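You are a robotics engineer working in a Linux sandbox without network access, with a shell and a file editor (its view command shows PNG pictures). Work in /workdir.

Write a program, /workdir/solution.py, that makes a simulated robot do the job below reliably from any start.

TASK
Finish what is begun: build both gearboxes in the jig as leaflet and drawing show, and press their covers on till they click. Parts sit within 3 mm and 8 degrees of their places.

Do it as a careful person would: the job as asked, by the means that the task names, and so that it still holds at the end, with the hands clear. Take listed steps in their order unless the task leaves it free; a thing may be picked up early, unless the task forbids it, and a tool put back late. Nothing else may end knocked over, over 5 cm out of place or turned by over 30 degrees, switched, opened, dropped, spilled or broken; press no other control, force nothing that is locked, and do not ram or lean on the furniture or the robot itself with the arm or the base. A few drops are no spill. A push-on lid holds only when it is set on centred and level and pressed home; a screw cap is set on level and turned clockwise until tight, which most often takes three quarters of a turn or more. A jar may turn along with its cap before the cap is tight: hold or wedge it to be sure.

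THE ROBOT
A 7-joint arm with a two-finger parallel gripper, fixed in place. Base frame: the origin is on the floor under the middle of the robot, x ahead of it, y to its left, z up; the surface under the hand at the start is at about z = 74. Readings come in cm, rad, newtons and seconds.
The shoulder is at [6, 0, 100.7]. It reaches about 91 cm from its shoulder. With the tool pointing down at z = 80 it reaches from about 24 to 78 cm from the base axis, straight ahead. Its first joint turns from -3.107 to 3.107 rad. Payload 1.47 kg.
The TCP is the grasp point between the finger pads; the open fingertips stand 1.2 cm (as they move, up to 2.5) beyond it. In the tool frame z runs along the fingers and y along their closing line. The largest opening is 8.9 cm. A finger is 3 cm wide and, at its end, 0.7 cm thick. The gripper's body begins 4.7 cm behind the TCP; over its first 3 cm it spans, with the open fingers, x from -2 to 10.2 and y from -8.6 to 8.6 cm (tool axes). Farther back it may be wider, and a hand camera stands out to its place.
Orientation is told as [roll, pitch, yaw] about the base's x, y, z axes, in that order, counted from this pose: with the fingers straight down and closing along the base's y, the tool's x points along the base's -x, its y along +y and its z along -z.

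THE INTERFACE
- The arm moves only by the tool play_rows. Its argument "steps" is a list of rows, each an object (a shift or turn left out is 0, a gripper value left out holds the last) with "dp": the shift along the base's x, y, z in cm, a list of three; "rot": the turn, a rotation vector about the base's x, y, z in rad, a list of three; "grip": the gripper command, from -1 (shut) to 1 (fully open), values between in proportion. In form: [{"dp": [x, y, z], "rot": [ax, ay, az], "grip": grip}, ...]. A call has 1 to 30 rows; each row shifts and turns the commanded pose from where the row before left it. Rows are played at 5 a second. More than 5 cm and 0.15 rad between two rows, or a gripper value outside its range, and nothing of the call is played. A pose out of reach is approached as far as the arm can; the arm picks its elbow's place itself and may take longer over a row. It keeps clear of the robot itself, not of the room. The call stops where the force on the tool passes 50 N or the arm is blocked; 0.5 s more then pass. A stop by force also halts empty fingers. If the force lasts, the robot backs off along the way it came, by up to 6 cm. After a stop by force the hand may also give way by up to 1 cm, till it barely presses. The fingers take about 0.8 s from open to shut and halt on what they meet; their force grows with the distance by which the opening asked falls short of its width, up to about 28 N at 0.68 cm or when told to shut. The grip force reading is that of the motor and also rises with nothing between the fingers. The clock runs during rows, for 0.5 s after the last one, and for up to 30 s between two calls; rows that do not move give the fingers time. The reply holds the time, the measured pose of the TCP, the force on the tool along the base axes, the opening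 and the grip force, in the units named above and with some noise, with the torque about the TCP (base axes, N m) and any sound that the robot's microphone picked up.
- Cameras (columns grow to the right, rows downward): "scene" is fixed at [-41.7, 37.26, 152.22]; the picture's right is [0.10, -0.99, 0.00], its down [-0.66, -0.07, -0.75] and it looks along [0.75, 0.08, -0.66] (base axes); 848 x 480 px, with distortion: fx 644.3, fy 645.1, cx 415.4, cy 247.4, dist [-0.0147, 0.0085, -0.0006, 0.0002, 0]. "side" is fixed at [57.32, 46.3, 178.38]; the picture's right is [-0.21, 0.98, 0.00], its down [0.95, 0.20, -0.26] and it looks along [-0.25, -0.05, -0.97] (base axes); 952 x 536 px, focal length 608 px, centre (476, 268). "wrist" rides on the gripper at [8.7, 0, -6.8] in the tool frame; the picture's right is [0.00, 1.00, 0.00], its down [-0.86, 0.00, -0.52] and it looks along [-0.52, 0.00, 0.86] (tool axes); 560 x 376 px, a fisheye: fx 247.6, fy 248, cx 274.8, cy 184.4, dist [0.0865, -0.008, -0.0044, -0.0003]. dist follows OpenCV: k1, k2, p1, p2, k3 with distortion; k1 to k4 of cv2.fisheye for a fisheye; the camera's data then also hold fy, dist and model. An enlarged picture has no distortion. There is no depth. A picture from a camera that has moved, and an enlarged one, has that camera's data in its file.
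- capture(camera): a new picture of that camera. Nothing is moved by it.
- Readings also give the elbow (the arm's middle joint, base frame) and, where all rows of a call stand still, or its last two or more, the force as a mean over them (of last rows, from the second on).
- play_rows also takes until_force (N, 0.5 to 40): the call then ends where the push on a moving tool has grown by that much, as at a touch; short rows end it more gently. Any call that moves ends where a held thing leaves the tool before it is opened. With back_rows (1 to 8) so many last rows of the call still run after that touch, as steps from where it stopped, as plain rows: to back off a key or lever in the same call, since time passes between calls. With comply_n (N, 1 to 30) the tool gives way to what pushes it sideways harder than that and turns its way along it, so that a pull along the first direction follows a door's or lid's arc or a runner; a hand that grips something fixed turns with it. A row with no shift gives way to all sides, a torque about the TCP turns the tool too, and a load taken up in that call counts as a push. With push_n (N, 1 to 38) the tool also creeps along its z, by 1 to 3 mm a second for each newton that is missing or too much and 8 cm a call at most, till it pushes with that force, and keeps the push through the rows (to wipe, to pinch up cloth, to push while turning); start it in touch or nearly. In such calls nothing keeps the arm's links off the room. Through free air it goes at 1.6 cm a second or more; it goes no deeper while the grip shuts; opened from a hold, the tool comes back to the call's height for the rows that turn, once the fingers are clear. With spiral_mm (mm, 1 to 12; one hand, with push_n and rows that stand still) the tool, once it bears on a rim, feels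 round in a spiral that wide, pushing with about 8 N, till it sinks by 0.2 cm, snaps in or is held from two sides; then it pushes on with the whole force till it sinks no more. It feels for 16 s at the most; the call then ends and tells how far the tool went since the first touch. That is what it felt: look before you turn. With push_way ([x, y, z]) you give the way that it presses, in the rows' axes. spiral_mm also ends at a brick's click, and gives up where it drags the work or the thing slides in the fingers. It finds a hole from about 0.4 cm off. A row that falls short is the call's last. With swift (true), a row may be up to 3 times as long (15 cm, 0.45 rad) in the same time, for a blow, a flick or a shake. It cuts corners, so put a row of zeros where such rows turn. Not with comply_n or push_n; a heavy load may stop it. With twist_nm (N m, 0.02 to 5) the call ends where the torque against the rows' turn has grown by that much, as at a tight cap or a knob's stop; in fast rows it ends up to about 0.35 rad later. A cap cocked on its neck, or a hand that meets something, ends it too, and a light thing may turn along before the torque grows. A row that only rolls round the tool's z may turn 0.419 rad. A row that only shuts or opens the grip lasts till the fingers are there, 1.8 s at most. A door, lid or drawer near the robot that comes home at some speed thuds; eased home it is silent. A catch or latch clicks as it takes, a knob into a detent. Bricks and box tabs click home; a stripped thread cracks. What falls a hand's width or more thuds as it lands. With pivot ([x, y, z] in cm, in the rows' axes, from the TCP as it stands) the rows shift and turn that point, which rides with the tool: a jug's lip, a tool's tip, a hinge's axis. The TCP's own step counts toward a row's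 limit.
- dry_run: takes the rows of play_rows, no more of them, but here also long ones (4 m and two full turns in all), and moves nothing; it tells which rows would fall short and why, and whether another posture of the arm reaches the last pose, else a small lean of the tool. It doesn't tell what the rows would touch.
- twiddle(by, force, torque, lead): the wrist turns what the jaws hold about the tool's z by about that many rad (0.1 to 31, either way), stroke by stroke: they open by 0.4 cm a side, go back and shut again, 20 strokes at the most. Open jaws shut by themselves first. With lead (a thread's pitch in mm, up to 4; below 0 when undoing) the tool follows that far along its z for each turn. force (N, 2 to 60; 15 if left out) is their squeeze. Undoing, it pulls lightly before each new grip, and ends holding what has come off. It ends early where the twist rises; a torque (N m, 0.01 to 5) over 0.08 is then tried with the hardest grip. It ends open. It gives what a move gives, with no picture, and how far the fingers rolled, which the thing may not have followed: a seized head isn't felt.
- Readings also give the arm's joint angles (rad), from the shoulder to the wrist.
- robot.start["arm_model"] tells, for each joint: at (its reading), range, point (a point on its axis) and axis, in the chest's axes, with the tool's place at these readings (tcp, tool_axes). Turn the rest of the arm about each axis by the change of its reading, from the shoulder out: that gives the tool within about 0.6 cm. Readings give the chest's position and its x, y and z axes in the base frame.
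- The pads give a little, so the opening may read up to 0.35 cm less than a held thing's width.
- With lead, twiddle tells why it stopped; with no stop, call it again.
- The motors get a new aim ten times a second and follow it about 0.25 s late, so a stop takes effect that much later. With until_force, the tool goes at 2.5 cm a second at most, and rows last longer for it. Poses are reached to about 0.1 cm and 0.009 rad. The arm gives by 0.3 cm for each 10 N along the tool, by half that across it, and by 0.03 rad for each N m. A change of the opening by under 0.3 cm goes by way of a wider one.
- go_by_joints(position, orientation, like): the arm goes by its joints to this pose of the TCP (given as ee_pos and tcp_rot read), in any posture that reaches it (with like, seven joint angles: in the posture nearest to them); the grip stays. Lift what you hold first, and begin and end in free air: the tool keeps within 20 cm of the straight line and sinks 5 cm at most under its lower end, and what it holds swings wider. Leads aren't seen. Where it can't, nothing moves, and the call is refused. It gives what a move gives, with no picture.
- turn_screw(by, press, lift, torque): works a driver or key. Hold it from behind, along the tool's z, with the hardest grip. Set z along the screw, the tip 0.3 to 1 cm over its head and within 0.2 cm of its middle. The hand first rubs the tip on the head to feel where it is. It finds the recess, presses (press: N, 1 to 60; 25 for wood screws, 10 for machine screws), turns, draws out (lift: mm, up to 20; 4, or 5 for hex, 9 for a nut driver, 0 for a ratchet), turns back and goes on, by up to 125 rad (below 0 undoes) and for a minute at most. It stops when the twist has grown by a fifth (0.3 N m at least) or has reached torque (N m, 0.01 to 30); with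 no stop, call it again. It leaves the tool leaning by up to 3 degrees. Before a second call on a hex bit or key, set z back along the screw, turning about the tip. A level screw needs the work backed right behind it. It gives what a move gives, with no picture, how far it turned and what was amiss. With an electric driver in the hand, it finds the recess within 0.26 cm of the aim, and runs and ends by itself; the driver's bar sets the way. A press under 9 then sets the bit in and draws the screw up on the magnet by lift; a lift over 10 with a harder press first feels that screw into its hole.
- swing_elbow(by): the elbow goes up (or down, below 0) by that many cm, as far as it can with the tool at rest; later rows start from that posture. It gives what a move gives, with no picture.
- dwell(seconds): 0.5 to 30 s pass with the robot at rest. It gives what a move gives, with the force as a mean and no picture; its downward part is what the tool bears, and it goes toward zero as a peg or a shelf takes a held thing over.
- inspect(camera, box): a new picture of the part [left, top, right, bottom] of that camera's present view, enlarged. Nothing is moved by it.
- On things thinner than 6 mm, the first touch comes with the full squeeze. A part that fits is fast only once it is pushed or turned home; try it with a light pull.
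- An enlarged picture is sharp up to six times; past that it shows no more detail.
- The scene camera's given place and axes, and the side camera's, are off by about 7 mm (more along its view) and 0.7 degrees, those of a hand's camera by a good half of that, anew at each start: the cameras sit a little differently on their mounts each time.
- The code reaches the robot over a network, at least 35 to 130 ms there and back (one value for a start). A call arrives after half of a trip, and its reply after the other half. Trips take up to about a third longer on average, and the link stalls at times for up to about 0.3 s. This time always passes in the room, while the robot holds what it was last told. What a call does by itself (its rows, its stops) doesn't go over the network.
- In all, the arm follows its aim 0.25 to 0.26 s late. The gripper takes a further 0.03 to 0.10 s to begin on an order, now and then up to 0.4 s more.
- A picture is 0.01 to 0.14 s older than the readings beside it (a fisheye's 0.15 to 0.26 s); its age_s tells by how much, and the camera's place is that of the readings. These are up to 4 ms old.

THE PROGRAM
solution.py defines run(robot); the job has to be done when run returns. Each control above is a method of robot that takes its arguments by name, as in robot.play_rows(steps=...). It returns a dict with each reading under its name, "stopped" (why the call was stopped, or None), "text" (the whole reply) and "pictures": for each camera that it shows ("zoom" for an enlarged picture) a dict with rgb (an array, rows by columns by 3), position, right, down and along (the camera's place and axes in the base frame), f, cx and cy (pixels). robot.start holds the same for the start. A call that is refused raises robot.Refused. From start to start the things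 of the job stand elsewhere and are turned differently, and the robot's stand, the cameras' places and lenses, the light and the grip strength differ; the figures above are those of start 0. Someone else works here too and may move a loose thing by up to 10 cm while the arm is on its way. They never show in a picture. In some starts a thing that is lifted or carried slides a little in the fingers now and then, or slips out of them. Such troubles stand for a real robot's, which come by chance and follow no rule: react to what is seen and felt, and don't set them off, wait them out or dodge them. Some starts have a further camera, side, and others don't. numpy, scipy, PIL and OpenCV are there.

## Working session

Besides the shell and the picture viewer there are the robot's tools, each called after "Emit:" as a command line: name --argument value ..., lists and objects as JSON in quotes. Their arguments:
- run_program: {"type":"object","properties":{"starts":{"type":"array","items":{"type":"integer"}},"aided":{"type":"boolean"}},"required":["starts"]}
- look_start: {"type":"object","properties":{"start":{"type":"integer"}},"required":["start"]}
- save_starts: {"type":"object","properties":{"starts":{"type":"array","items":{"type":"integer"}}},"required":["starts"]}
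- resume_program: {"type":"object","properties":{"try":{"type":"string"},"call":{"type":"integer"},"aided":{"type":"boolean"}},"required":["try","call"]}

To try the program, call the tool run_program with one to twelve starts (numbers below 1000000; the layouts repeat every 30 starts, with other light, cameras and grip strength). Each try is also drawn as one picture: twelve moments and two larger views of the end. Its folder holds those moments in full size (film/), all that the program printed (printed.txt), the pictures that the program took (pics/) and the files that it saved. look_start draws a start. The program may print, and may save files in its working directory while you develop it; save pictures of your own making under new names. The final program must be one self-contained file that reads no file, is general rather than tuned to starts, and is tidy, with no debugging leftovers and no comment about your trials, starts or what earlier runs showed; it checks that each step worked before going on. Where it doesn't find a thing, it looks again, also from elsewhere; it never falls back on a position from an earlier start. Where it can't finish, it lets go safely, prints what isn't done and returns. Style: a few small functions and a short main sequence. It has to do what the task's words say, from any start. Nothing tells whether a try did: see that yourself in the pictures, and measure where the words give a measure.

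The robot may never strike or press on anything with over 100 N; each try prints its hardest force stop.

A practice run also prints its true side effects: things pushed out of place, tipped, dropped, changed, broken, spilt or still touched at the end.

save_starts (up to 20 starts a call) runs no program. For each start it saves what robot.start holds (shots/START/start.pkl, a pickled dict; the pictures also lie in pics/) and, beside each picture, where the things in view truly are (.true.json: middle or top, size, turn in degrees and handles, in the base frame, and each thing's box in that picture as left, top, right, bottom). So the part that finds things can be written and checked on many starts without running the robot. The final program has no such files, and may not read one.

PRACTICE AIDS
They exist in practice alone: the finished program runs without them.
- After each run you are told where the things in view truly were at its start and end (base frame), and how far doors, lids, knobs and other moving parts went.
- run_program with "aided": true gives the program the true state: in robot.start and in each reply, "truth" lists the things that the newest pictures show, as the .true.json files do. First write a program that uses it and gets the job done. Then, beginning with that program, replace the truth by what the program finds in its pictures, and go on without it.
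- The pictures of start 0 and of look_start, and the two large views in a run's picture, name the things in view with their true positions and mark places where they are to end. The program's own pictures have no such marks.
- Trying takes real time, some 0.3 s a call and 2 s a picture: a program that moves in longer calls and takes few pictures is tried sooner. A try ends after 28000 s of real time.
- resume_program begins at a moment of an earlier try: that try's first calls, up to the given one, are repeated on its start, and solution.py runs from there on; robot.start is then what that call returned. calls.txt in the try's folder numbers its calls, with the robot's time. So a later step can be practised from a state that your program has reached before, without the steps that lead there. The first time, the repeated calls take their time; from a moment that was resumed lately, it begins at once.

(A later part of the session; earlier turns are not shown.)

```bash
cd /workdir && sed -n 1,420p solution.py
```

```text
"""Builds both slide gearboxes in the jig, in the leaflet's order, and presses their covers on.

Lengths are in cm, angles in rad. A fixture's frame has x along the gearbox (from the motor to the
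rack), y away from the robot and z up. The hand's frame is the base frame while the tool points
down unturned: the camera is on its -x side and the fingers close along its y.
"""
import contextlib
import itertools
from dataclasses import dataclass

import cv2
import numpy as np
from scipy import ndimage
from scipy.optimize import least_squares, linear_sum_assignment, minimize
from scipy.spatial import ConvexHull
from scipy.spatial.transform import Rotation

UP = np.array([0.0, 0.0, 1.0])
SHOULDER = np.array([6.0, 0.0, 100.7])
TABLE_Z = 74.0
FULL_OPENING, FINGER_WIDTH = 8.9, 3.0
CRUISE_Z = 80.5
ATTEMPTS = 24


class Trouble(Exception):
    """A step can't be finished."""


# ---------------------------------------------------------------- poses and pictures

class Pose:
    """A rigid placement: origin p and axes R."""

    def __init__(self, p=(0, 0, 0), R=np.eye(3)):
        self.p, self.R = np.array(p, float), R

    @staticmethod
    def of(x=0.0, y=0.0, z=0.0, roll=0.0, pitch=0.0, yaw=0.0):
        return Pose((x, y, z), Rotation.from_euler("xyz", (roll, pitch, yaw)).as_matrix())

    def __call__(self, points):
        return np.asarray(points, float) @ self.R.T + self.p

    def __matmul__(self, other):
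        return Pose(self(other.p), self.R @ other.R)

    def inverse(self):
        return Pose(-self.p @ self.R, self.R.T)

    def shifted(self, by):
        return Pose(self.p + by, self.R)

    def at_height(self, z):
        return Pose((*self.p[:2], z), self.R)

    def nudged(self, by):
        """Shifted by by[:3] and turned about its origin by by[3:], both in base axes."""
        return Pose(self.p + by[:3], Rotation.from_rotvec(by[3:]).as_matrix() @ self.R)

    def minus(self, other):
        """The nudge that leads from other to this pose."""
        return np.r_[self.p - other.p, Rotation.from_matrix(self.R @ other.R.T).as_rotvec()]

    def backed(self, by):
        """Shifted along its own z."""
        return self.shifted(by * self.R[:, 2])

    @property
    def yaw(self):
        return np.arctan2(self.R[1, 0] - self.R[0, 1], self.R[0, 0] + self.R[1, 1])


class View:
    """A picture with its camera; fix corrects the camera's given place on its mount."""

    def __init__(self, picture, fix=Pose()):
        self.picture, self.rgb = picture, picture["rgb"]
        axes = np.array([picture[k] for k in ("right", "down", "along")]).T
        self.camera = Pose(picture["position"], Rotation.from_matrix(axes).as_matrix()) @ fix
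        self.focal = np.array([picture["f"], picture.get("fy", picture["f"])])
        self.centre = np.array([picture["cx"], picture["cy"]])

    def project(self, points):
        q = (points - self.camera.p) @ self.camera.R
        if self.picture.get("model") != "fisheye":
            return self.centre + self.focal * q[..., :2] / np.maximum(q[..., 2:], 1e-3)
        radius = np.hypot(q[..., :1], q[..., 1:2]) + 1e-9
        angle = np.arctan2(radius, q[..., 2:])
        angle = angle * np.polyval([*self.picture["dist"][::-1], 1], np.minimum(angle, 1.4) ** 2)
        return self.centre + self.focal * q[..., :2] * angle / radius

    def middle(self, z):
        """The point at this height that an enlarged picture shows in its middle."""
        ray = self.camera.R @ np.r_[(np.divide(self.rgb.shape[1::-1], 2) - self.centre) / self.focal, 1]
        return self.camera.p + ray * (z - self.camera.p[2]) / ray[2]

    def sample(self, points):
        """The picture's colours at a grid of points; zero outside the picture."""
        return cv2.remap(np.float32(self.rgb), np.float32(self.project(points)), None, cv2.INTER_LINEAR)


class Sheet:
    """A grid of points on the x-y plane of a frame, to draw pictures to scale on."""

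    def __init__(self, frame, size, step):
        self.frame, self.step = frame, step
        x, y = (np.arange(-round(s / 2 / step), round(s / 2 / step) + 1) * step for s in size)
        self.corner = np.array([x[0], y[0]])
        self.points = frame(np.dstack([*np.meshgrid(x, y), np.zeros((len(y), len(x)))]))

    def pose(self, cell, turn=0.0):
        return self.frame @ Pose.of(*(self.corner + np.array(cell) * self.step), yaw=turn)

    def cells(self, points):
        return ((points - self.frame.p) @ self.frame.R[:, :2] - self.corner) / self.step

    def index(self, points):
        """The rows and columns of the cells under the points."""
        cells = np.clip(self.cells(points).round().astype(int), 0, np.subtract(self.points.shape[1::-1], 1))
        return cells[..., 1], cells[..., 0]


def blueness(rgb):
    return np.log((rgb[..., 2] + 4) / (rgb[..., 0] + 4))


def outlines(mask):
    return cv2.findContours(mask.astype(np.uint8), cv2.RETR_EXTERNAL, cv2.CHAIN_APPROX_NONE)[0]


def long_box(outline):
    """Middle, length, width and direction of the smallest rectangle round an outline."""
    middle, (length, width), turn = cv2.minAreaRect(outline)
    if length < width:
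        length, width, turn = width, length, turn + 90
    return middle, length, width, np.radians(turn)


# ---------------------------------------------------------------- the hand

def tip_depth(opening):
    """How far the fingertips stand below the TCP at this opening."""
    return 5.5 * np.sqrt(1 - (opening / 11 - 0.148) ** 2) - 3.0


def wrapped(angle):
    return (angle + np.pi) % (2 * np.pi) - np.pi


def bearing(pose):
    return np.arctan2(pose.p[1], pose.p[0] - SHOULDER[0])


def wrist_yaw(pose):
    """The pose's yaw, counted within the one full turn that the last joint has there."""
    return bearing(pose) - (bearing(pose) - pose.yaw) % (2 * np.pi)


def in_reach(pose):
    """Whether the arm is long enough for the pose, and the last joint is well off its ends."""
    wrist = pose.backed(24.7).p - SHOULDER
    return (np.linalg.norm(wrist) < 71 and np.hypot(*wrist[:2]) > 22
            and abs(bearing(pose) - wrist_yaw(pose) - np.pi) < 2.6)


def leaning(point, angle):
    """A frame at the point whose z leans toward the robot, so that a hand in it reaches farther."""
    way = np.cross(point - SHOULDER, UP)
    return Pose(point).nudged(np.r_[0, 0, 0, angle * way / np.linalg.norm(way)])


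class Hand:
    """Moves the hand and takes its pictures."""

    def __init__(self, robot):
        self.robot, self.reading = robot, robot.start
        self.opening, self.sounds = FULL_OPENING, []
        self.lens, self.fix = robot.start["pictures"]["wrist"], Pose()
        self.mount = self.pose.inverse() @ View(self.lens).camera
        self.take_stock()

    @property
    def pose(self):
        return Pose.of(*self.reading["ee_pos"], *self.reading["tcp_rot"])

    @property
    def width(self):
        return self.reading["grip_width"]

    def heard_click(self, since):
        """Whether there was a click among the sounds from this one on."""
        return any("snap" in sound or "click" in sound for sound in self.sounds[since:])

    def take_stock(self):
        """Takes the present pose as the one that the next row starts from."""
        joints, self.aim = self.reading["joint angles"], self.pose
        rough = bearing(self.aim) - np.pi - joints[6]
        self.yaw = rough + wrapped(self.aim.yaw - rough)

    def row(self, nudge=np.zeros(6)):
        grip = float(np.clip(2 * self.opening / FULL_OPENING - 1, -1, 1))
        return {"dp": nudge[:3].tolist(), "rot": nudge[3:].tolist(), "grip": grip}

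    def play(self, rows, **options):
        """Plays rows; tells whether all of them ran."""
        for first in range(0, len(rows), 30):
            self.reading = self.robot.play_rows(steps=rows[first:first + 30], **options)
            self.sounds += [line for line in self.reading["text"].splitlines() if line.startswith("heard")]
            if self.reading["stopped"] or "out of reach" in self.reading["text"]:
                self.take_stock()
                return False
        return True

    def rows_to(self, goal, step):
        """Rows along the straight line to goal, turning the way that the last joint allows."""
        start, first_yaw, last_yaw = self.aim, self.yaw, wrist_yaw(goal)
        leans = [Rotation.from_matrix(p.R @ Pose.of(yaw=-p.yaw).R).as_rotvec() for p in (start, goal)]
        turn = abs(last_yaw - first_yaw) + np.linalg.norm(leans[1] - leans[0])
        count = int(max(np.linalg.norm(goal.p - start.p) / step, turn / 0.14) - 1e-3) + 1
        rows = []
        for t in np.arange(1, count + 1) / count:
            self.yaw = first_yaw + t * (last_yaw - first_yaw)
            upright = Pose.of(*(start.p + t * (goal.p - start.p)), yaw=self.yaw)
            pose = upright.nudged(np.r_[0, 0, 0, leans[0] + t * (leans[1] - leans[0])])
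            rows.append(self.row(pose.minus(self.aim)))
            self.aim = pose
        return rows

    def go(self, *poses, step=4.5, **options):
        """Goes through the poses with a short rest at each; tells whether nothing stopped it."""
        rows = []
        for pose in poses:
            rows += self.rows_to(pose, step) + [self.row()]
        return self.play(rows, **options)

    def feel_to(self, goal, force, step=0.4):
        """Goes slowly to goal, stopping at a touch; tells whether it got that far down."""
        return self.go(goal, step=step, until_force=force) or (self.pose.p - goal.p) @ goal.R[:, 2] < 0.12

    def settle(self, goal, tolerance, force=5):
        """Feels its way to just above goal, and comes down on it till it is met within the tolerance (hand axes)."""
        if not self.feel_to(goal.backed(0.3), force):
            return False
        for count in range(30):
            self.aim = self.aim.nudged(self.pose.minus(self.aim) / (count + 2))
            if not self.play(self.rows_to(goal.backed(0.2), 1) + self.rows_to(goal, 1) + [self.row()] * 2):
                return False
            miss = (self.pose.p - goal.p) @ goal.R
            if (np.abs(miss) < np.multiply(tolerance, 1 + count / 20)).all() or miss[2] > 0.25:
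                break
        return miss[2] < 0.25

    def open_to(self, opening, rows=3):
        self.opening = opening
        self.play([self.row()] * rows)

    def unwind(self):
        """Brings the elbow back over the line from shoulder to hand."""
        pose = self.aim
        joints = [bearing(pose), 0, 0, 2, 0, 1, bearing(pose) - wrist_yaw(pose) - np.pi]
        angles = Rotation.from_matrix(pose.R).as_euler("xyz").tolist()
        with contextlib.suppress(self.robot.Refused):
            self.reading = self.robot.go_by_joints(position=pose.p.tolist(), orientation=angles, like=joints)
        self.take_stock()

    def look(self):
        self.reading = self.robot.dwell(seconds=1)
        return View(self.robot.capture(camera="wrist")["pictures"]["wrist"], self.fix)

    def zoom(self, points, rest=True):
        """An enlarged picture of the part of the hand camera's view that holds these points."""
        if rest:
            self.reading = self.robot.dwell(seconds=1)
        lens = View(self.lens)
        lens.camera = self.pose @ self.mount @ self.fix
        pixels = np.clip(lens.project(points), 0, lens.rgb.shape[1::-1])
        low, high = pixels.min(0), pixels.max(0)
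        half = max(45, (high - low).max() / 2 + 4)
        box = np.r_[(low + high) / 2 - half, (low + high) / 2 + half]
        box = np.clip(box, 0, lens.rgb.shape[1::-1] * 2).astype(int).tolist()
        return View(self.robot.inspect(camera="wrist", box=box)["pictures"]["zoom"], self.fix)


# ---------------------------------------------------------------- the things

def box(x, y, z):
    """The corners of a box, from its spans."""
    return np.array(list(itertools.product(x, y, z)), float)


def drum(diameter, span, axis=1, flats=9.0):
    """The corners of a cylinder round the x or y axis, perhaps cut flat above and below."""
    angles = np.linspace(0, 2 * np.pi, 16, endpoint=False)
    ring = diameter / 2 * np.c_[np.cos(angles), np.sin(angles)]
    ring[:, 1] = np.clip(ring[:, 1], -flats / 2, flats / 2)
    return np.vstack([np.insert(ring, axis, end, axis=1) for end in span])


def axle(*hub):
    return [("steel", drum(0.18, (-1.1, hub[0]))), ("steel", drum(0.18, (hub[1], 1.1)))]


def filled(corners, step):
    """Points all through a convex piece."""
    spans = [np.linspace(low, high, int((high - low) / step) + 2) for low, high in zip(corners.min(0), corners.max(0))]
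    grid, faces = box(*spans), ConvexHull(corners).equations
    return np.vstack([corners, grid[(grid @ faces[:, :3].T + faces[:, 3]).max(1) < 1e-6]])


class Shape:
    """Convex pieces, each given by its colour and corners; the first is the most telling."""

    def __init__(self, *pieces):
        self.colours, self.pieces = zip(*pieces)
        self.corners = np.vstack(self.pieces)
        self.splits = np.cumsum([len(piece) for piece in self.pieces])[:-1]
        self.middles = np.array([piece.mean(0) for piece in self.pieces])
        self.radius = np.linalg.norm(self.corners, axis=1).max()
        self.cloud = np.vstack([filled(piece, 0.06) for piece in self.pieces])


@dataclass(eq=False)
class Kind:
    """A sort of part. Its frame is that of its seat, which is given in the housing's frame."""
    name: str
    shape: Shape
    seat: tuple
    tips: tuple = (0, 0, -0.55)    # where the fingertips hold it on the way to its seat
    width: float = 2.2             # how wide it is there
    rolls: tuple = range(-60, 61, 20)    # how it may come to lie, in degrees about its x
    pitches: tuple = (0,)                # and about its y
    on_axle: bool = True

    @property
    def round(self):
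        return self.on_axle and len(self.pitches) == 1


@dataclass(eq=False)
class Part:
    kind: Kind
    pose: Pose
    lost: bool = False     # it may be anywhere; its pose is where it was last known to be
    askew: bool = False    # it is about where its pose says, but may lie anyhow


MOTOR = Kind("motor", Shape(
    ("blue", drum(2, (-1.5, -1), 0, 1.54)), ("blue", drum(0.9, (-1.68, -1.5), 0)),
    ("grey", drum(2, (-1, 1), 0, 1.54)), ("white", drum(0.55, (1.18, 1.62), 0))),
    (-3.88, 0, 1.85), (-0.3, 0, -0.25), 1.94, (0, 60, 90, -60), (0, -90), False)
CROWN = Kind("crown wheel", Shape(
    ("green", drum(1.4, (0.34, 0.6))), ("green", drum(0.5, (-0.6, 0.34))), *axle(-0.6, 0.6)),
    (-1.73, 0, 1.8), (0, 0.03, -0.55))
PAWL = Kind("stop pawl", Shape(
    ("white", box((-1.25, 1.15), (-0.5, -0.22), (-0.55, -0.25))), ("white", drum(0.52, (-0.5, 0.15))),
    ("white", drum(0.4, (0.15, 0.58))), *axle(-0.5, 0.58)), (0.23, 0, 1.8),
    rolls=range(-50, 51, 25), pitches=(0, 30, 90, 120, 160, 200, 240, 270, 330))
STEP = Kind("step wheel", Shape(
    ("white", drum(1.3, (-0.1, 0.12))), ("white", drum(0.52, (0.12, 0.52))), *axle(-0.1, 0.52)), (-0.76, 0, 1.8))
CAM = Kind("cam wheel", Shape(
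    ("yellow", drum(1.42, (0.2, 0.48))), ("yellow", drum(0.5, (-0.08, 0.2))), *axle(-0.08, 0.48)),
    (1.25, 0, 1.8), (0, 0.03, -0.55))
RACK = Kind("rack", Shape(
    ("slate", box((-2.3, 1.9), (-0.075, 0.595), (-0.3, 0.15))), ("white", box((1.9, 2.3), (-0.05, 0.57), (-0.3, 0.15))),
    ("slate", box((1.15, 1.85), (-0.6, -0.075), (-0.3, 0.3)))),
    (4.35, 0, 1.4), (-0.6, 0.26, -0.17), 0.67, (0, 90, 180, 270), (0,), False)
COVER = Kind("cover", Shape(
    ("dark", box((-5.7, 2.08), (-1.3, 1.3), (-0.5, 0.5))), ("dark", box((2.08, 5.7), (-1, 1), (-0.5, 0.5)))),
    (0, 0, 2.5), (-0.5, 0, -0.15), 2.6, (0, 90), (0,), False)
LEAFLET_ORDER = (MOTOR, CROWN, PAWL, STEP, CAM, RACK, COVER)

HOUSING = Shape(*[("housing", box(*spans)) for spans in (
    ((-5.58, 2.08), (-1.3, 1.3), (1.97, 2)), ((2.08, 5.7), (-1, 1), (1.07, 1.1)),
    ((-5.7, -5.58), (-1.3, -1.05), (1.97, 2)), ((-5.7, -5.58), (1.05, 1.3), (1.97, 2)),
    ((2.08, 5.7), (0.78, 1), (1.1, 2)), ((2.08, 4.6), (-1, -0.78), (1.1, 2)))])
NOTCH = 0.31
SLOT_X, SLOT_WIDTH = 6.12, 1.56    # the gap in the jig's end wall that the rack lies in
JIG_TOP = 2.0
POCKETS = (Pose.of(0, 2.2), Pose.of(0, -2.2))
POCKET_PLAY = 0.5                  # how far a housing can slide along its pocket
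JIG = Shape(*[("black", box((-5.8, 5.8), y, (1.9, JIG_TOP))) for y in ((0.85, 3.55), (-3.55, -0.85))],
            *[("table", box((-5.8, 5.8), y, (1.9, JIG_TOP))) for y in ((3.55, 4.3), (-0.85, 0.85), (-4.3, -3.55))],
            *[("table", box(x, (-4.3, 4.3), (1.9, JIG_TOP))) for x in ((5.8, 6.5), (-6.5, -5.8))],
            *[("dark", box(x, (-1.15, 1.15), (0, 0.3))) for x in ((6.5, 8.7), (-8.7, -6.5))])
RACK_ASTRAY = (Shape(("table", box((1.5, 1.85), (0, 0.5), (0, 0.15)))),    # no rack where its end belongs
               Shape(("slate", box((2.9, 3.4), (0, 0.5), (-0.1, 0.05)))))  # a rack beyond that

TRAY_SIZE = (18.8, 11.0)
TRAY_TOP = 0.6
TRAY_SCREWS = box((-8.8, 8.8), (-4.9, 4.9), (0.7,))
FORKS = [Pose(spot) for spot in box((-6.6, -2.2, 2.2, 6.6), (-2.4, 2.6), (1.6,))]
TRAY = Shape(("tray", box((-9.4, 9.4), (-5.5, 5.5), (0, TRAY_TOP))),
             *[("tray", fork(box((-0.38, 0.38), y, (-1, 0.25))))
               for fork in FORKS for y in ((0.72, 0.9), (-0.9, -0.72))])

# Ranges of yellowness, greenness and brightness (logarithms, with the table's colour as the gauge).
COLOURS = {"table": ((0.13, 0.5), (-0.16, 0.04), (-2.0, 0.9)), "housing": ((-9, 0.22), (-9, 9), (-9, 9)),
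           "white": ((-0.3, 0.13), (-0.1, 0.12), (-0.7, 9)), "steel": ((-0.35, 0.15), (-0.1, 0.15), (-1.1, 9)),
           "grey": ((-0.35, 0.14), (-0.1, 0.2), (-1.5, 9)), "dark": ((-0.35, 0.14), (-9, 9), (-9, 9)),
           "slate": ((-0.35, 0.12), (0.01, 0.22), (-1.6, 9)),
           "green": ((0.45, 9), (0.06, 9), (-1.6, 9)), "yellow": ((0.6, 9), (-0.3, 0.03), (-0.95, 9)),
           "blue": ((-9, -0.95), (-9, 9), (-9, 9)), "tray": ((-9, -0.35), (-9, 9), (-9, 9)),
           "black": ((-0.5, 0.3), (-9, 9), (-9, -1.1))}
COLOUR_BLUR = np.array([0.05, 0.04, 0.25], np.float32)
TABLE_TINT = np.array([1.1, 1.03, 0.92], np.float32)
TONE_AXES = np.array([[0.5, -1, 1 / 3], [1, 1, 1 / 3], [-1.5, 0, 1 / 3]], np.float32)


# ---------------------------------------------------------------- the tray, and the camera's place on the hand

def spot_tray(view):
    """The misfit and rough frame of the blue patch that is most like the tray."""
    sheet = Sheet(Pose((40, 10, TABLE_Z + TRAY_TOP)), (110, 170), 0.3)
    blue = ndimage.binary_closing(blueness(view.sample(sheet.points)) > 0.38)
    best = (np.inf, None)
    for outline in outlines(blue):
        middle, length, width, turn = long_box(outline)
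        misfit = np.abs(np.array([length, width]) * sheet.step / TRAY_SIZE - 1).sum()
        misfit += 1 - cv2.contourArea(outline) / max(length * width, 1)
```

View /workdir/v/s117.jpg

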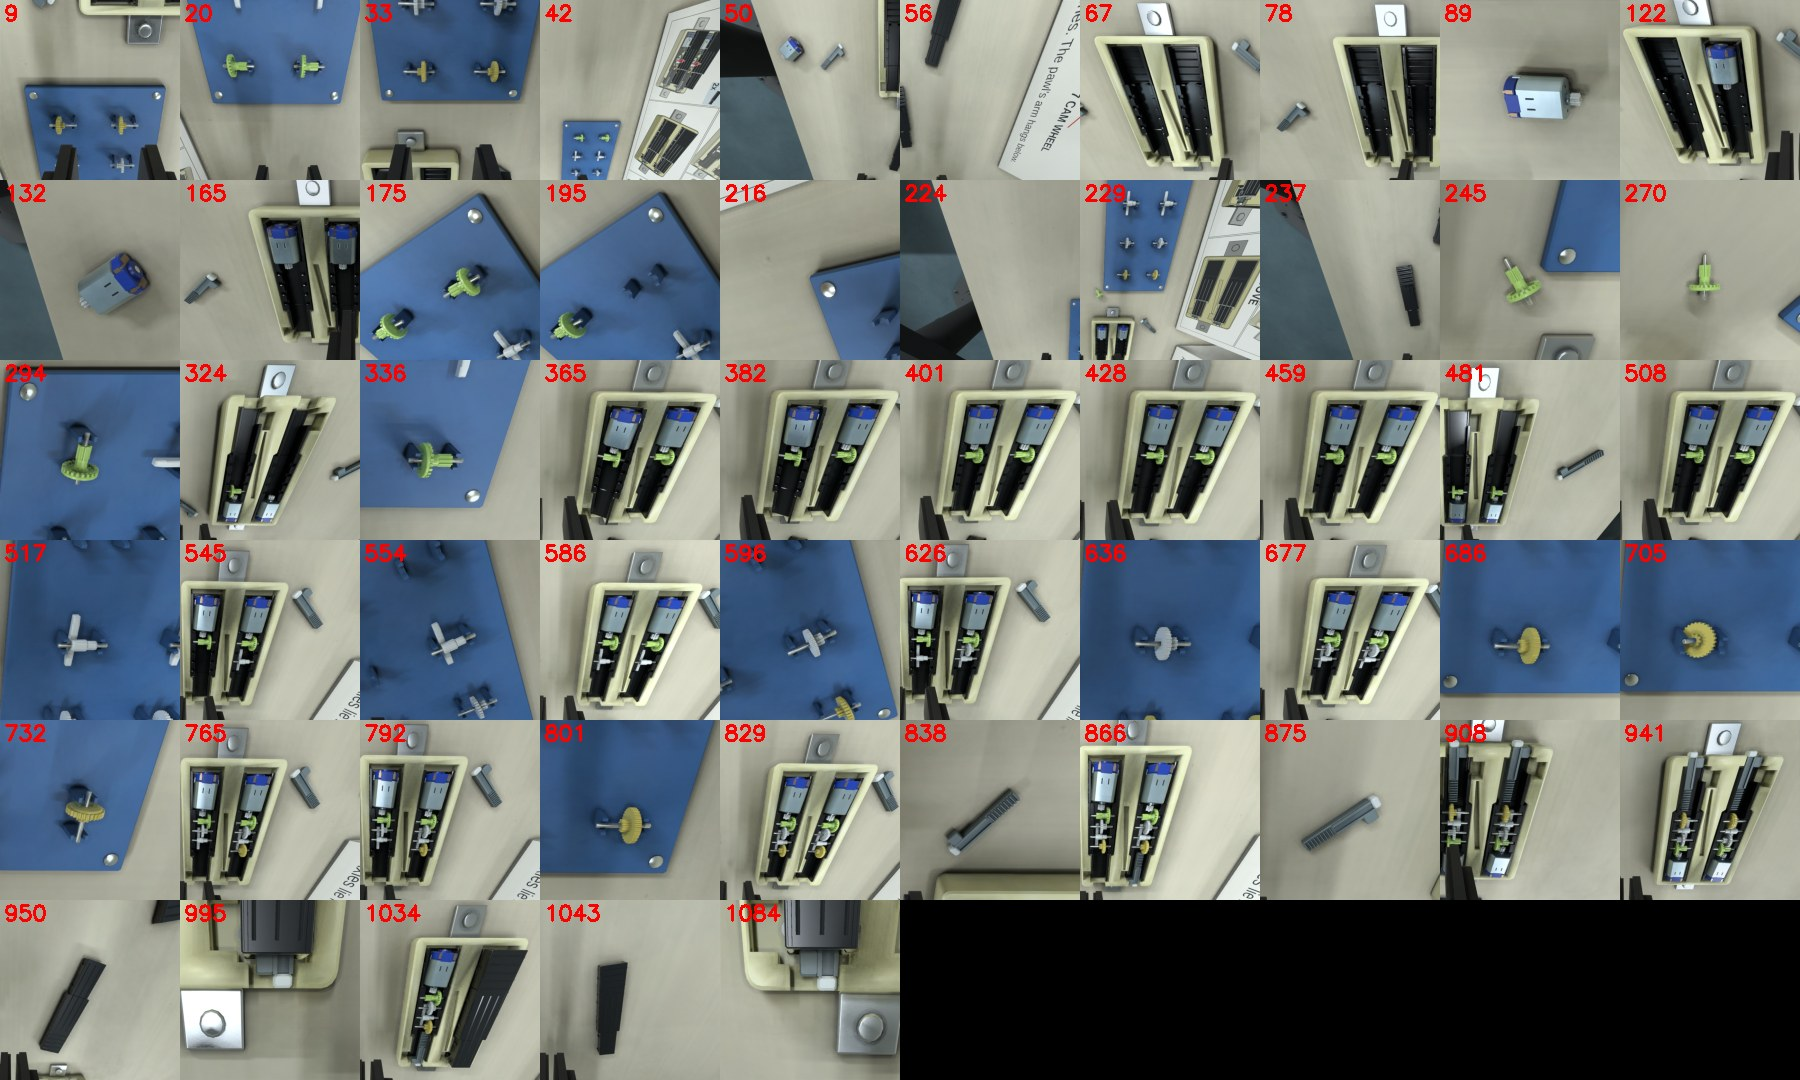

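```bash
cd /workdir && sed -n 780,1363p solution.py | cut -c1-130 | head -c 29000
```

```text
        hand = self.hand
        ends = [pose.at_height(max(height, pose.p[2])) for pose in (hand.aim, goal)]
        depths = [self.tray.inverse()(pose.p)[1] for pose in ends]
        if abs(wrist_yaw(goal) - hand.yaw) > 0.3 or max(depths) > 3.5 and np.linalg.norm(ends[0].p - ends[1].p) > 10:
            ends[1:1] = [pose.shifted(min(0, CORRIDOR_Y - y) * self.tray.R[:, 1]) for pose, y in zip(ends, depths)]
        return hand.go(*ends)

    def travel_empty(self, goal):
        """The same for an empty hand, whose arm is first put in a good posture."""
        hand = self.hand
        if abs(hand.reading["joint angles"][2]) > 0.7:
            self.travel(self.tray @ Pose.of(np.clip(self.tray.inverse()(hand.aim.p)[0], 0, 35), -10, 16))
            hand.unwind()
        return self.travel(goal)

    def viewpoints(self, target, height, angles):
        """Hand poses that show the target at these angles (ahead, aside) from under the camera."""
        body = hand_points(self.hand.opening + 1, 0) - 3 * UP
        eyes = [height * np.r_[-np.tan(np.radians(pair)), 1] for pair in angles]
        for lean, rise, turn in itertools.product((0, 0.2, 0.4, 0.6), (1, 1.3), sorted(range(-6, 6), key=abs)):
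            frame = leaning(target, lean) @ Pose.of(yaw=self.hand.yaw + turn * np.pi / 6)
            poses = [frame @ Pose(rise * eye - CAMERA) for eye in eyes]
            if all(in_reach(pose) and self.headroom(pose(body), self.ground) > 2.5 for pose in poses):
                return poses
        return []

    # -- looking

    def sweep(self, xs, y):
        """Pictures of the table from high up, two at each of these places along it."""
        views = []
        for x in xs:
            poses = [leaning(self.tray((x, y, 0)), lean) @ Pose.of(z=20, yaw=self.tray.yaw) for lean in (0, 0.15, 0.3)]
            for pose in [pose for pose in poses if in_reach(pose)][:1]:
                self.travel_empty(pose)
                views.append(self.hand.zoom(pose(box((-14, 10), (-22, 2), (-20,)))))
                views.append(self.hand.zoom(pose(box((-14, 10), (-2, 22), (-20,))), rest=False))
        return views

    def read(self, view, sheet, things=()):
        """The view as a sight in which the boards, the floor and these things are accounted for."""
        sight = Sight(view, sheet, self.table_colour)
        rays = sheet.points - sight.eye
        sight.free &= self.on_table[self.plan.index(sight.eye + rays * (TABLE_Z - sight.eye[2]) / rays[..., 2:])]
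        for shape, pose in things:
            sight.account_for(shape, pose)
        return sight

    def read_from_afar(self, views, things=()):
        return [self.read(view, Sheet(Pose(view.middle(TABLE_Z + 1), self.tray.R), (34, 34), 0.1), things)
                for view in views]

    def close_up(self, target, sheet, height, angles=((3, 0), (24, 21), (24, -21))):
        """Enlarged pictures of the sheet, from round the target."""
        views = []
        for pose in self.viewpoints(target, height, angles):
            if views:
                self.hand.go(pose)
            else:
                self.travel_empty(pose)
            views.append(self.hand.zoom(sheet.points[::20, ::20].reshape(-1, 3)))
        return views

    def fit_housing(self, views, guesses):
        """The housing's pose, if the views show it clearly."""
        sheet = Sheet(guesses[0].shifted(JIG_TOP * UP), (14, 5), 0.03)
        sights = [self.read(view, sheet, [(part.kind.shape, part.pose) for part in self.parts
                                          if part.kind is RACK and not part.lost]) for view in views]
        pose = best_fit(sights, HOUSING, guesses, FLAT)
        return by_edges(views, pose) if likeness(sights, HOUSING, pose) > 0.3 else None

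    def find_housing(self, pocket):
        """The pose of the housing in this pocket, and the middle of the jig's slot at its end."""
        sheet = Sheet(pocket.shifted(JIG_TOP * UP), (14, 5), 0.03)
        for height in (15, 18):
            views = self.close_up(sheet.frame.p, sheet, height)
            pose = self.fit_housing(views, [pocket, pocket @ FLIP])
            if pose:
                across = Sheet(pose @ Pose.of(SLOT_X, 0, JIG_TOP, yaw=np.pi / 2), (3, 0.4), 0.01)
                y = shift_to_edges(views, [across], (-SLOT_WIDTH / 2, SLOT_WIDTH / 2), np.arange(-0.25, 0.25, 0.005))
                return pose, pose((SLOT_X, y, 0))
        raise Trouble("a housing wasn't found in the jig")

    def shows_rack_astray(self, n):
        """Whether, seen from above, the jig's slot at housing n is empty or the rack stands out beyond it."""
        seat = self.seat(RACK, n)
        sheet = Sheet(seat @ Pose.of(2.5), (5, 5), 0.03)
        sights = [self.read(view, sheet) for view in self.close_up(sheet.frame.p, sheet, 13, [(3, 0)])]
        return any(match(sights, shape, seat) > 110 for shape in RACK_ASTRAY)

    def measure(self, sights, part, guess, in_jig):
        """The part's pose in close sights: near the guess, unless another is clearly better; None if it isn't seen."""
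        kind, shape, score = part.kind, part.kind.shape, 0
        least, faint = (0.2 if part.lost else 0.15, 0.05) if in_jig else (0.3, 0.3)    # seated parts hide each other
        if not (part.lost or part.askew):
            near = tidied(kind, best_fit(sights, shape, [best_fit(sights, shape, [guess, guess @ FLIP], FLAT)], FREE))
            if tilt(kind, near) < 0.3 and abs(near.p[2] - guess.p[2]) < 0.45:
                score = likeness(sights, shape, near)
            if score > 1.4 * least:
                return near
        guesses = [sights[0].scan(shape, way)[1] for way in turns(kind.rolls, kind.pitches)]
        guesses = [pose.at_height(TABLE_Z + z) for pose in guesses for z in np.arange(0.5, 3.6, 0.5)]
        pose = tidied(kind, best_fit(sights, shape, guesses, FREE))
        floor = TABLE_Z + 1.1 * (np.abs(self.jig.inverse()(pose.p)[:2]) < (6, 4)).all()
        if likeness(sights, shape, pose) > max(least, score + 0.1 * in_jig) and pose.p[2] > floor + 0.05:
            return pose
        return near if score > faint else None

    def at_rest(self, sights, kind, pose):
        """The pose made exact, if the part lies in a fork or rests on the table or the tray."""
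        if kind.on_axle:
            for fork in (fork @ flip for fork in self.forks for flip in (Pose(), FLIP)):
                miss = (fork.inverse() @ pose).minus(Pose())
                if (np.abs(miss) < (0.15, 0.7, 0.17, 0.15, 0.1, 0.1)).all():
                    return fork @ Pose.of(y=miss[1])
            return pose
        guesses, share = resting_poses(kind, pose), 0.93
        if kind is MOTOR:    # its sides mirror what is near, so its height tells its roll better than its outline does
            guesses, share = [guess for guess in guesses if -0.14 < pose.p[2] - guess.p[2] < 0.09], 0.75
        rest = best_fit(sights, kind.shape, guesses, FLAT) if guesses else pose
        return rest if match(sights, kind.shape, rest) > share * match(sights, kind.shape, pose) else pose

    def examine(self, part, guess):
        """Looks closely where the part is guessed to be, and at a housing under it; tells whether it is there."""
        kind, reach = part.kind, part.kind.shape.radius + 1.7
        under = [n for n, housing in enumerate(self.housings)
                 if (np.abs(housing.inverse()(guess.p)[:2]) < (7, 2.2)).all()]
        sheet = Sheet(Pose(guess.p, self.tray.R), (2 * reach, 2 * reach), 0.03)
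        target, shown = guess.p, sheet
        for housing in (self.housings[n] for n in under):
            target = housing(np.clip(housing.inverse()(guess.p), -2.5, 2.5))
            shown = Sheet(housing.shifted(JIG_TOP * UP), (14, 7), 0.03)
        views = self.close_up(target, shown, 11 + 0.8 * reach)
        sights = [self.read(view, sheet, self.others(part)) for view in views]
        pose = self.measure(sights, part, guess, bool(under)) if views else None
        if pose is None:
            return False
        part.pose, part.lost = pose if under else self.at_rest(sights, kind, pose), False
        if kind is MOTOR:
            part.pose = with_true_roll(views, part.pose, guess)
        if kind is not COVER:
            for n in under:
                self.housings[n] = self.fit_housing(views, [self.housings[n]]) or self.housings[n]
        return True

    def find(self, part):
        """Finds the part: where it was last, else near there, else anywhere on the table."""
        if not part.lost and self.examine(part, part.pose):
            return
        part.lost, kind = True, part.kind
        x, y, _ = self.tray.inverse()(part.pose.p)
        for xs, y in (([x + 2], min(y, 0)), *SWEEPS):
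            sights = self.read_from_afar(self.sweep(xs, y), [(TRAY, self.tray), *self.others(part)])
            for _ in range(3 if sights else 0):
                guess = spot(sights, kind.shape, turns(kind.rolls[::2], kind.pitches[::4], 30), TABLE_Z + 1)
                if guess is None:
                    break
                if self.examine(part, guess):
                    return
                account_for(sights, kind.shape, guess)
        raise Trouble(f"a {kind.name} wasn't found")


# ---------------------------------------------------------------- choosing how to grip

APPROACH_GAP, RELEASE_GAP, SQUEEZE = 1.0, 0.6, 0.5
RELEASE_Z = TABLE_Z + JIG_TOP + 0.12
PITCHES = np.radians(range(-55, 56, 5))


@dataclass
class Move:
    """Where the fingertips take a part and let it go, how wide it is there, and where it is to end."""
    pick: Pose
    release: Pose
    width: float
    goal: Pose
    rough: bool = False    # the part may turn in the fingers as they shut


def tool_at(tips, width):
    return tips.backed(tip_depth(max(width, 1.6)))


def room(bench, tips, width, gap, heights):
    """How far the hand is above things with its tips there; very negative if it can't get there."""
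    if not in_reach(tool_at(tips, width)):
        return -np.inf
    return bench.headroom(tips(hand_points(width + gap, width)), heights)


def direct_move(bench, part, seat, tips, width):
    """The move straight to the seat with the fingertips at this point of the part, if there is room for it."""
    def twist(hold):
        return sum(abs(wrist_yaw(end @ hold) - wrist_yaw(bench.tray)) for end in (part.pose, seat))

    heights = bench.relief(part)
    for hold in sorted((Pose(tips), Pose(tips) @ FLIP), key=twist):
        pick, release = part.pose @ hold, seat @ hold
        release = release.at_height(max(release.p[2], RELEASE_Z))
        if (room(bench, pick, width, APPROACH_GAP, heights) > 0.05
                and room(bench, release, width, RELEASE_GAP, bench.ground) > 0.05):
            return Move(pick, release, width, seat)
    return None


def seating_move(bench, part, seat):
    """The move to the seat in the part's usual grip, if it lies level."""
    kind = part.kind
    return direct_move(bench, part, seat, kind.tips, kind.width) if tilt(kind, part.pose) < 0.1 else None


def squaring_move(bench, part, seat):
    """The move that takes a wheel off the edges of its notches, by the top of its disc, and sets it square in."""
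    disc, lying = part.kind.shape.pieces[0], seat.inverse() @ part.pose
    middle, on_both_ends = disc.mean(0), tilt(part.kind, lying) < 0.07
    x = lying(middle if on_both_ends else (0, -np.sign(lying.R[2, 1]), 0))[0]
    part.pose = seat @ Pose((x, lying(middle)[1] - middle[1], 0.2 if on_both_ends else 0.08))
    goal = seat.at_height(part.pose.p[2] + 0.15)
    moves = (direct_move(bench, part, goal, (x, middle[1], 0.36), np.ptp(disc[:, 1])) for x in (1.25, 1.45))
    return next(filter(None, moves), None)


def pinches(part, cloud, axes, pitches, rough):
    """The cost, the tips' pose and the width of each way to pinch the part along one of these axes."""
    stride = max(0.2, part.kind.shape.radius / 10)
    for axis, pitch in itertools.product(axes, np.radians(pitches)):
        ahead = np.cross(axis, UP) / np.hypot(*axis[:2])
        frame = Pose(part.pose.p, np.c_[ahead, axis, np.cross(ahead, axis)]) @ Pose.of(pitch=pitch)
        x, y, z = (frame.inverse() @ part.pose)(cloud).T
        shifts, tips = np.arange(x.min() - 1.2, x.max() + 1.2, stride), np.arange(z.min(), z.max(), 0.1)
        for shift, tip in itertools.product(shifts, tips):
            inside = np.minimum(1.5 - np.abs(x - shift), z - tip)
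            if inside.max() <= 0.15:
                continue
            low, high = y[inside > -0.1].min(), y[inside > -0.1].max()
            depth = min(inside[y < low + 0.02].max(), inside[y > high - 0.02].max()) + rough * inside.max() / 2
            if depth > 0.15 - 0.1 * rough and high - low < 7:
                thin = high - low < 0.6 and not rough
                cost = 3 * max(0, 0.5 - depth) + 0.3 * abs(pitch) + 0.1 * abs(shift) + 0.4 * thin
                yield cost, frame @ Pose((shift, (low + high) / 2, tip)), high - low


def clear_place(bench, part, heights):
    """The nearest place on the bare table, in easy reach, with room all round the part."""
    space = ndimage.distance_transform_edt(bench.on_table & (heights <= TABLE_Z)) * bench.plan.step
    points = bench.plan.points
    span = np.linalg.norm(points - SHOULDER, axis=2)
    costs = (np.linalg.norm(points - part.pose.p, axis=2) + 10 * np.maximum(0, part.kind.shape.radius + 4 - space)
             + 99 * ((span < 45) | (span > 65) | (bench.tray.inverse()(points)[..., 1] > CORRIDOR_Y)))
    return points.reshape(-1, 3)[costs.argmin()]


def fork_set_downs(bench, cloud, hold, width, heights, forks, pitch):
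    """The drop and the tips' pose for each way to set the held wheel or pawl into a fork, at this pitch of the hand."""
    axis = (Pose.of(pitch=pitch) @ hold).R[:, 1]
    for fork in forks if abs(axis[2]) < 0.12 else []:
        turned = Pose.of(pitch=pitch, yaw=fork.yaw - np.arctan2(-axis[0], axis[1]))
        tips = turned.shifted(fork.p - turned(hold.p))
        foot = (tips @ hold)(cloud)[:, 2].min() - TABLE_Z - TRAY_TOP
        drop = max(0.05, -foot, 0.1 - room(bench, tips, width, RELEASE_GAP, heights))
        if drop < 0.3:
            yield drop, tips.shifted(drop * UP)


def table_set_downs(bench, part, cloud, hold, width, heights, place, pitch):
    """The same for setting the held part down at the place."""
    for yaw in ((part.pose @ hold.inverse()).yaw, bearing(Pose(place)) - np.pi):
        turned = Pose.of(pitch=pitch, yaw=yaw)
        tips = turned.shifted(place - turned(hold.p) * (1, 1, 0) - ((turned @ hold)(cloud)[:, 2].min() - 0.05) * UP)
        drop = max(0, 0.1 - room(bench, tips, width, RELEASE_GAP, heights))
        if drop < 0.6:
            yield drop, tips.shifted(drop * UP)


def set_downs(bench, part, cloud, hold, width, heights, place, forks, budget):
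    """The cost and the tips' pose for setting the held part down as level as can be: in a fork, and at the place."""
    ends = {pitch: Pose(R=Pose.of(pitch=pitch).R @ hold.R) for pitch in PITCHES}
    costs = sorted((tilt(part.kind, end) - 0.3 * end(cloud)[:, 2].min() + 0.15 * abs(pitch), pitch)
                   for pitch, end in ends.items())
    table_costs = [(2 * (cost + part.kind.on_axle), pitch) for cost, pitch in costs]
    in_fork = ((cost + drop, tips) for cost, pitch in costs if cost < budget
               for drop, tips in fork_set_downs(bench, cloud, hold, width, heights, forks, pitch))
    on_table = ((cost + drop, tips) for cost, pitch in table_costs if cost < budget
                for drop, tips in table_set_downs(bench, part, cloud, hold, width, heights, place, pitch))
    return [*itertools.islice(in_fork, 1), *itertools.islice(on_table, 1)]


def staging_move(bench, part, attempt):
    """The best move that brings an awkward part to where, and nearer to how, its usual grip needs it.

    With each attempt the choice is left more to chance, so that a grip that fails isn't tried for ever.
    """
    shape, heights, chance = part.kind.shape, bench.relief(part), np.random.default_rng(attempt).random
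    cloud = np.vstack([filled(piece, shape.radius / 12) for piece in shape.pieces])
    place, best = clear_place(bench, part, heights), (np.inf, None)
    forks = [fork @ flip for fork in sorted(bench.forks, key=lambda fork: np.linalg.norm(fork.p - part.pose.p))
             if part.kind.on_axle and heights[bench.plan.index(fork.p)] < fork.p[2] for flip in (Pose(), FLIP)]
    own_axes = [axis for axis in (*part.pose.R.T, *-part.pose.R.T) if abs(axis[2]) < 0.3]
    any_axes = [(bench.tray @ way).R[:, 1] for way in turns(step=15)]
    for rough, axes, pitches, homes in ((False, own_axes, (0, -15, 15, -30, 30, -45, 45, -55, 55), forks[:4]),
                                        (True, any_axes, (0, -25, 25), [])):
        ways = [(cost + 0.1 * attempt * chance(), *rest) for cost, *rest in pinches(part, cloud, axes, pitches, rough)]
        for cost, pick, width in sorted(ways, key=lambda way: way[0]):
            if cost < best[0] and room(bench, pick, width, APPROACH_GAP, heights) > 0.05:
                hold = pick.inverse() @ part.pose
                for extra, release in set_downs(bench, part, cloud, hold, width, heights, place, homes, best[0] - cost):
                    if cost + extra < best[0]:
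                        best = (cost + extra, Move(pick, release, width, release @ hold, rough))
        if best[1]:
            return best[1]
    return None


# ---------------------------------------------------------------- the job

def holds(hand, move):
    return max(0.1, 0 if move.rough else move.width - 0.35) < hand.width < move.width + 0.3


def withdraw(hand, opening):
    """Opens, and draws the fingers straight out."""
    hand.open_to(opening)
    hand.go(hand.aim.backed(1.5), step=0.6)


def put_down(hand):
    """Lowers what the hand holds straight down, till it touches."""
    hand.feel_to(hand.aim.at_height(TABLE_Z + 2.7), 4)


def pick(bench, move, height):
    """Grips the part; gives the tool's pose for letting it go, or None if the fingers didn't close on it."""
    hand, grasp = bench.hand, tool_at(move.pick, move.width)
    hand.opening = move.width + APPROACH_GAP
    if bench.travel(grasp.backed(2.2), height) and hand.go(grasp.backed(2.2)) and hand.settle(grasp, (0.1, 0.06, 0.05)):
        miss = (grasp.inverse() @ hand.pose).p
        hand.open_to(0.0 if move.rough else max(0.0, move.width - SQUEEZE), rows=5)
        if holds(hand, move):
            return tool_at(move.release, move.width) @ Pose.of(x=miss[0])
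    withdraw(hand, move.width + APPROACH_GAP)
    return None


def lower(hand, release, height=0):
    """Comes straight down to this height over the release pose; tells whether nothing was in the way."""
    return (hand.settle(release.shifted(0.8 * UP), (0.04, 0.04, 0.06))
            and hand.feel_to(release.shifted(height * UP), 5, step=0.15))


def lay_motor(hand, release, seat):
    """Lowers the motor behind its seat, and pushes it up to the walls in front, its pinion clear of the crown wheel."""
    if any(lower(hand, release.shifted(start * seat.R[:, 0])) for start in (-0.16, -0.3)):
        hand.go(release.shifted(seat.R @ (0.35, -0.12, 0)), step=0.1, until_force=4)


def lay_in(hand, kind, move, release):
    """Brings the held part down to its seat.

    A cover is let go just above it: if it were still held as it comes into line, it would jerk the housing.
    """
    if kind is MOTOR:
        lay_motor(hand, release, move.goal)
    elif kind is COVER:
        lower(hand, release.shifted(-0.06 * move.goal.R[:, 0]), 0.45)
    elif hand.settle(release, (0.025, 0.03, 0.05)) and kind.on_axle and move.width == kind.width:
        hand.open_to(move.width + RELEASE_GAP)
        hand.open_to(move.width - 0.2)    # shutting once more centres an axle that has come down on a wall


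def carry(bench, part, move, to_seat):
    """Makes the move, and notes where to look for the part next."""
    hand, height = bench.hand, CRUISE_Z + (0 if to_seat else part.kind.shape.radius / 2)
    release = pick(bench, move, height)
    if release is None:
        return
    arrived = (hand.go(hand.aim.shifted(1.2 * UP), step=0.5, until_force=15) and bench.travel(release, height)
               and hand.go(release.shifted(1.2 * UP)))
    if holds(hand, move) and arrived:
        if to_seat:
            lay_in(hand, part.kind, move, release)
        else:
            lower(hand, release)
        part.pose = move.goal
    elif holds(hand, move):
        put_down(hand)
        part.pose, part.lost = hand.pose, True
    withdraw(hand, move.width + RELEASE_GAP)


def fingertips_on(bench, frame):
    """The tool's pose with its fingertips at the frame, the handier way round."""
    tools = [(frame @ flip).backed(tip_depth(bench.hand.opening)) for flip in (Pose(), FLIP)]
    return min(tools, key=lambda tool: abs(wrist_yaw(tool) - bench.hand.yaw) + 9 * (not in_reach(tool)))


def top_of(bench, kind, n):
    """Where the fingertips, set for it, come to rest over a seated part: on the motor, or else on the walls."""
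    x, z, bench.hand.opening = {MOTOR: (0, 0.6, 0.4), RACK: (0.8, 0, 0.4)}.get(kind, (1, 0, 1.55))
    return bench.housings[n] @ Pose.of(kind.seat[0] + x, 0, JIG_TOP + z)


def feels_down(bench, kind, n):
    """Whether the fingertips come down as far as they do over a seated part."""
    hand, tool = bench.hand, fingertips_on(bench, top_of(bench, kind, n))
    if bench.travel(tool) and hand.feel_to(tool.shifted(0.3 * UP), 5):
        hand.go(tool.shifted(-0.15 * UP), step=0.15)
    height = hand.pose.p[2] - tool.p[2]
    hand.go(tool.shifted(2 * UP))
    return height < 0.09


def rub_in(bench, part, n):
    """Rubs a part that has caught on an edge toward its seat: a rack sideways, all else lengthways."""
    hand, top = bench.hand, top_of(bench, part.kind, n)
    lying = bench.seat(part.kind, n).inverse() @ part.pose
    if part.kind is RACK:
        stroke, ways = (0, 0.5 if lying.R[2, 1] < -0.7 else -0.5), (1, -1)
    elif part.kind is MOTOR:
        stroke, ways = (np.copysign(0.5, lying.p[0] + 0.07), 0), (1, -1)
    else:
        stroke, ways = (np.copysign(0.5, lying.p[0]), 0), (1, -1, 1)
    path = [fingertips_on(bench, top @ Pose.of(*np.multiply(stroke, way), 0.08)) for way in ways]
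    if bench.travel(path[0]) and hand.settle(path[0].shifted(0.6 * UP), 0.05):
        hand.go(*path, step=0.1)
    hand.go(hand.aim.shifted(1.5 * UP))


def slide_rack_in(bench, n, beyond):
    """Pushes the rack's end with the side of the shut fingers, to this far beyond its seat or till they meet the jig.

    Tells whether the rack went in.
    """
    hand, seat = bench.hand, bench.seat(RACK, n)
    hand.opening, out = 0.1, seat.R[:, 0]
    home = fingertips_on(bench, seat @ Pose.of(RACK.shape.corners[:, 0].max() + FINGER_WIDTH / 2, 0.35, -0.2))
    for run_up in (2.1, 3.6):
        start = home.shifted(run_up * out)
        if bench.travel(start) and hand.go(start.shifted(1.2 * UP)) and hand.feel_to(start, 4):
            if hand.go(home.shifted(0.4 * out), step=0.25, until_force=4):
                hand.go(home.shifted(-beyond * out), step=0.1, until_force=4)
            short = (hand.pose.p - home.p) @ out
            hand.go(hand.aim.shifted(0.6 * out))
            if short < 0.35:
                return not bench.shows_rack_astray(n)
    return False


def press_home(bench, cover, n, heard):
    """Presses on the cover with the fingertips; tells whether it has clicked and lies at its height."""
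    hand, seat = bench.hand, bench.seat(COVER, n)
    hand.opening = 0.8
    for x, force in ((-0.5, 12), (-3.5, 20), (3.5, 20), (-0.5, 30)):
        top = fingertips_on(bench, seat @ Pose.of(x, 0, 0.5))
        bench.travel(top, top.p[2] + 1.5)
        hand.go(top.shifted(0.9 * UP))
        hand.feel_to(top.shifted(-1.5 * UP), force, step=0.12)
        gap = hand.pose.p[2] - top.p[2]
        hand.go(top.shifted(1.5 * UP))
        if abs(gap) < 0.15 and hand.heard_click(heard):
            return True
        if abs(gap) > 0.25:
            break
    cover.pose, cover.lost = seat.shifted(gap * UP), gap < -0.25
    return False


def line_up(bench, cover):
    """Shuts the fingers on a loose cover from well outside, which brings it into line with the housing under it."""
    hand = bench.hand
    hand.opening = COVER.width + 1.8
    tool = fingertips_on(bench, cover.pose @ Pose.of(z=-0.1))
    if bench.travel(tool) and hand.feel_to(tool, 4):
        hand.open_to(COVER.width - SQUEEZE, rows=5)
        hand.open_to(COVER.width + APPROACH_GAP)
    hand.go(hand.aim.shifted(2 * UP))


def is_within(part, seat, shifts, turn):
    """Whether the part is within these shifts of its seat and within this turn."""
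    miss = (seat.inverse() @ part.pose).minus(Pose())
    return not part.lost and (np.abs(miss[:3]) < shifts).all() and np.linalg.norm(miss[3:]) < turn


def is_over_seat(bench, part, n):
    return is_within(part, bench.seat(part.kind, n), (1.3, 0.5, 0.7), 0.6)


def sits(bench, part, n):
    """Whether the part has been felt and seen in its seat; otherwise it is found where it lies."""
    placed = is_over_seat(bench, part, n)
    down = placed and feels_down(bench, part.kind, n)
    part.askew = placed and not down and part.kind in (MOTOR, RACK)
    bench.find(part)
    return down and is_within(part, bench.seat(part.kind, n), (0.35, 0.35, 0.5), 0.45)


def bring(bench, part, n, attempt):
    """Carries the part to its seat, or, if it lies awkwardly or has to come out again, to a better place."""
    move = None if is_over_seat(bench, part, n) else seating_move(bench, part, bench.seat(part.kind, n))
    aside = None if move else staging_move(bench, part, attempt)
    if move or aside:
        carry(bench, part, move or aside, to_seat=bool(move))


def install(bench, part, n):
    """Brings the part to its seat in housing n, and makes sure that it sits there."""
    kind, mends = part.kind, 0
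    for attempt in range(ATTEMPTS):
        if sits(bench, part, n):
            return
        if is_over_seat(bench, part, n) and mends < 4:
            mends += 1
            move = squaring_move(bench, part, bench.seat(kind, n)) if kind.round else None
            if move:
                carry(bench, part, move, to_seat=True)
            else:
                rub_in(bench, part, n)
        else:
            mends = 0
            bring(bench, part, n, attempt)
    raise Trouble(f"a {kind.name} couldn't be brought to its seat")


def recheck(bench, n):
    """Brings the rack of housing n in if it stands out, feels over all that is inside, and mends what has come up."""
    rack = bench.part(RACK, n)
    if rack.lost:
        install(bench, rack, n)
    if bench.seat(RACK, n).inverse()(rack.pose.p)[0] > 0.1:
        slide_rack_in(bench, n, 0)
    for kind in sorted(LEAFLET_ORDER[:-1], key=lambda kind: -kind.seat[0]):
        if not feels_down(bench, kind, n):
            install(bench, bench.part(kind, n), n)
    bench.housings[n], _ = bench.find_housing(bench.housings[n])


def close(bench, cover, n):
    """Lays the cover on housing n and presses it home, each time sliding in the rack, which that may jolt out.

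    If the rack doesn't slide in or the cover doesn't click, the cover is taken off, and put on anew.
    """
    rack, heard, checked = bench.part(RACK, n), len(bench.hand.sounds), False
    for attempt in range(ATTEMPTS):
        if is_over_seat(bench, cover, n):
            checked, rack.lost = False, not slide_rack_in(bench, n, POCKET_PLAY)
            if (bench.hand.heard_click(heard) or not rack.lost) and press_home(bench, cover, n, heard):
                if slide_rack_in(bench, n, POCKET_PLAY):
                    return
                raise Trouble("a rack stands out from under its cover, and doesn't slide in")
        if is_over_seat(bench, cover, n):
            line_up(bench, cover)
        else:
            if not checked:
                recheck(bench, n)
            checked = True
            bench.find(cover)
        bring(bench, cover, n, attempt)
    raise Trouble("a cover didn't click on")


def clear_away(hand):
    """Sets down what the hand may still hold, and lifts the hand clear of the work."""
    hand.take_stock()
    if hand.reading["grip_force"] > 5 and hand.width > 0.1:
        put_down(hand)
        withdraw(hand, hand.width + RELEASE_GAP)
    hand.go(hand.aim.at_height(max(hand.aim.p[2], TABLE_Z + 18)))


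def run(robot):
    hand = Hand(robot)
    hand.opening = 3.0
    steps = [(kind, n) for kind in LEAFLET_ORDER for n in range(len(POCKETS))]
    try:
        bench = Bench(hand)
        while steps:
            kind, n = steps[0]
            (close if kind is COVER else install)(bench, bench.part(kind, n), n)
            steps.pop(0)
        print("Both gearboxes are built, and their covers have clicked on.")
    except (Trouble, robot.Refused) as trouble:
        print(f"Stopped, as {trouble}. Not done:", ", ".join(f"{kind.name} {n + 1}" for 
```

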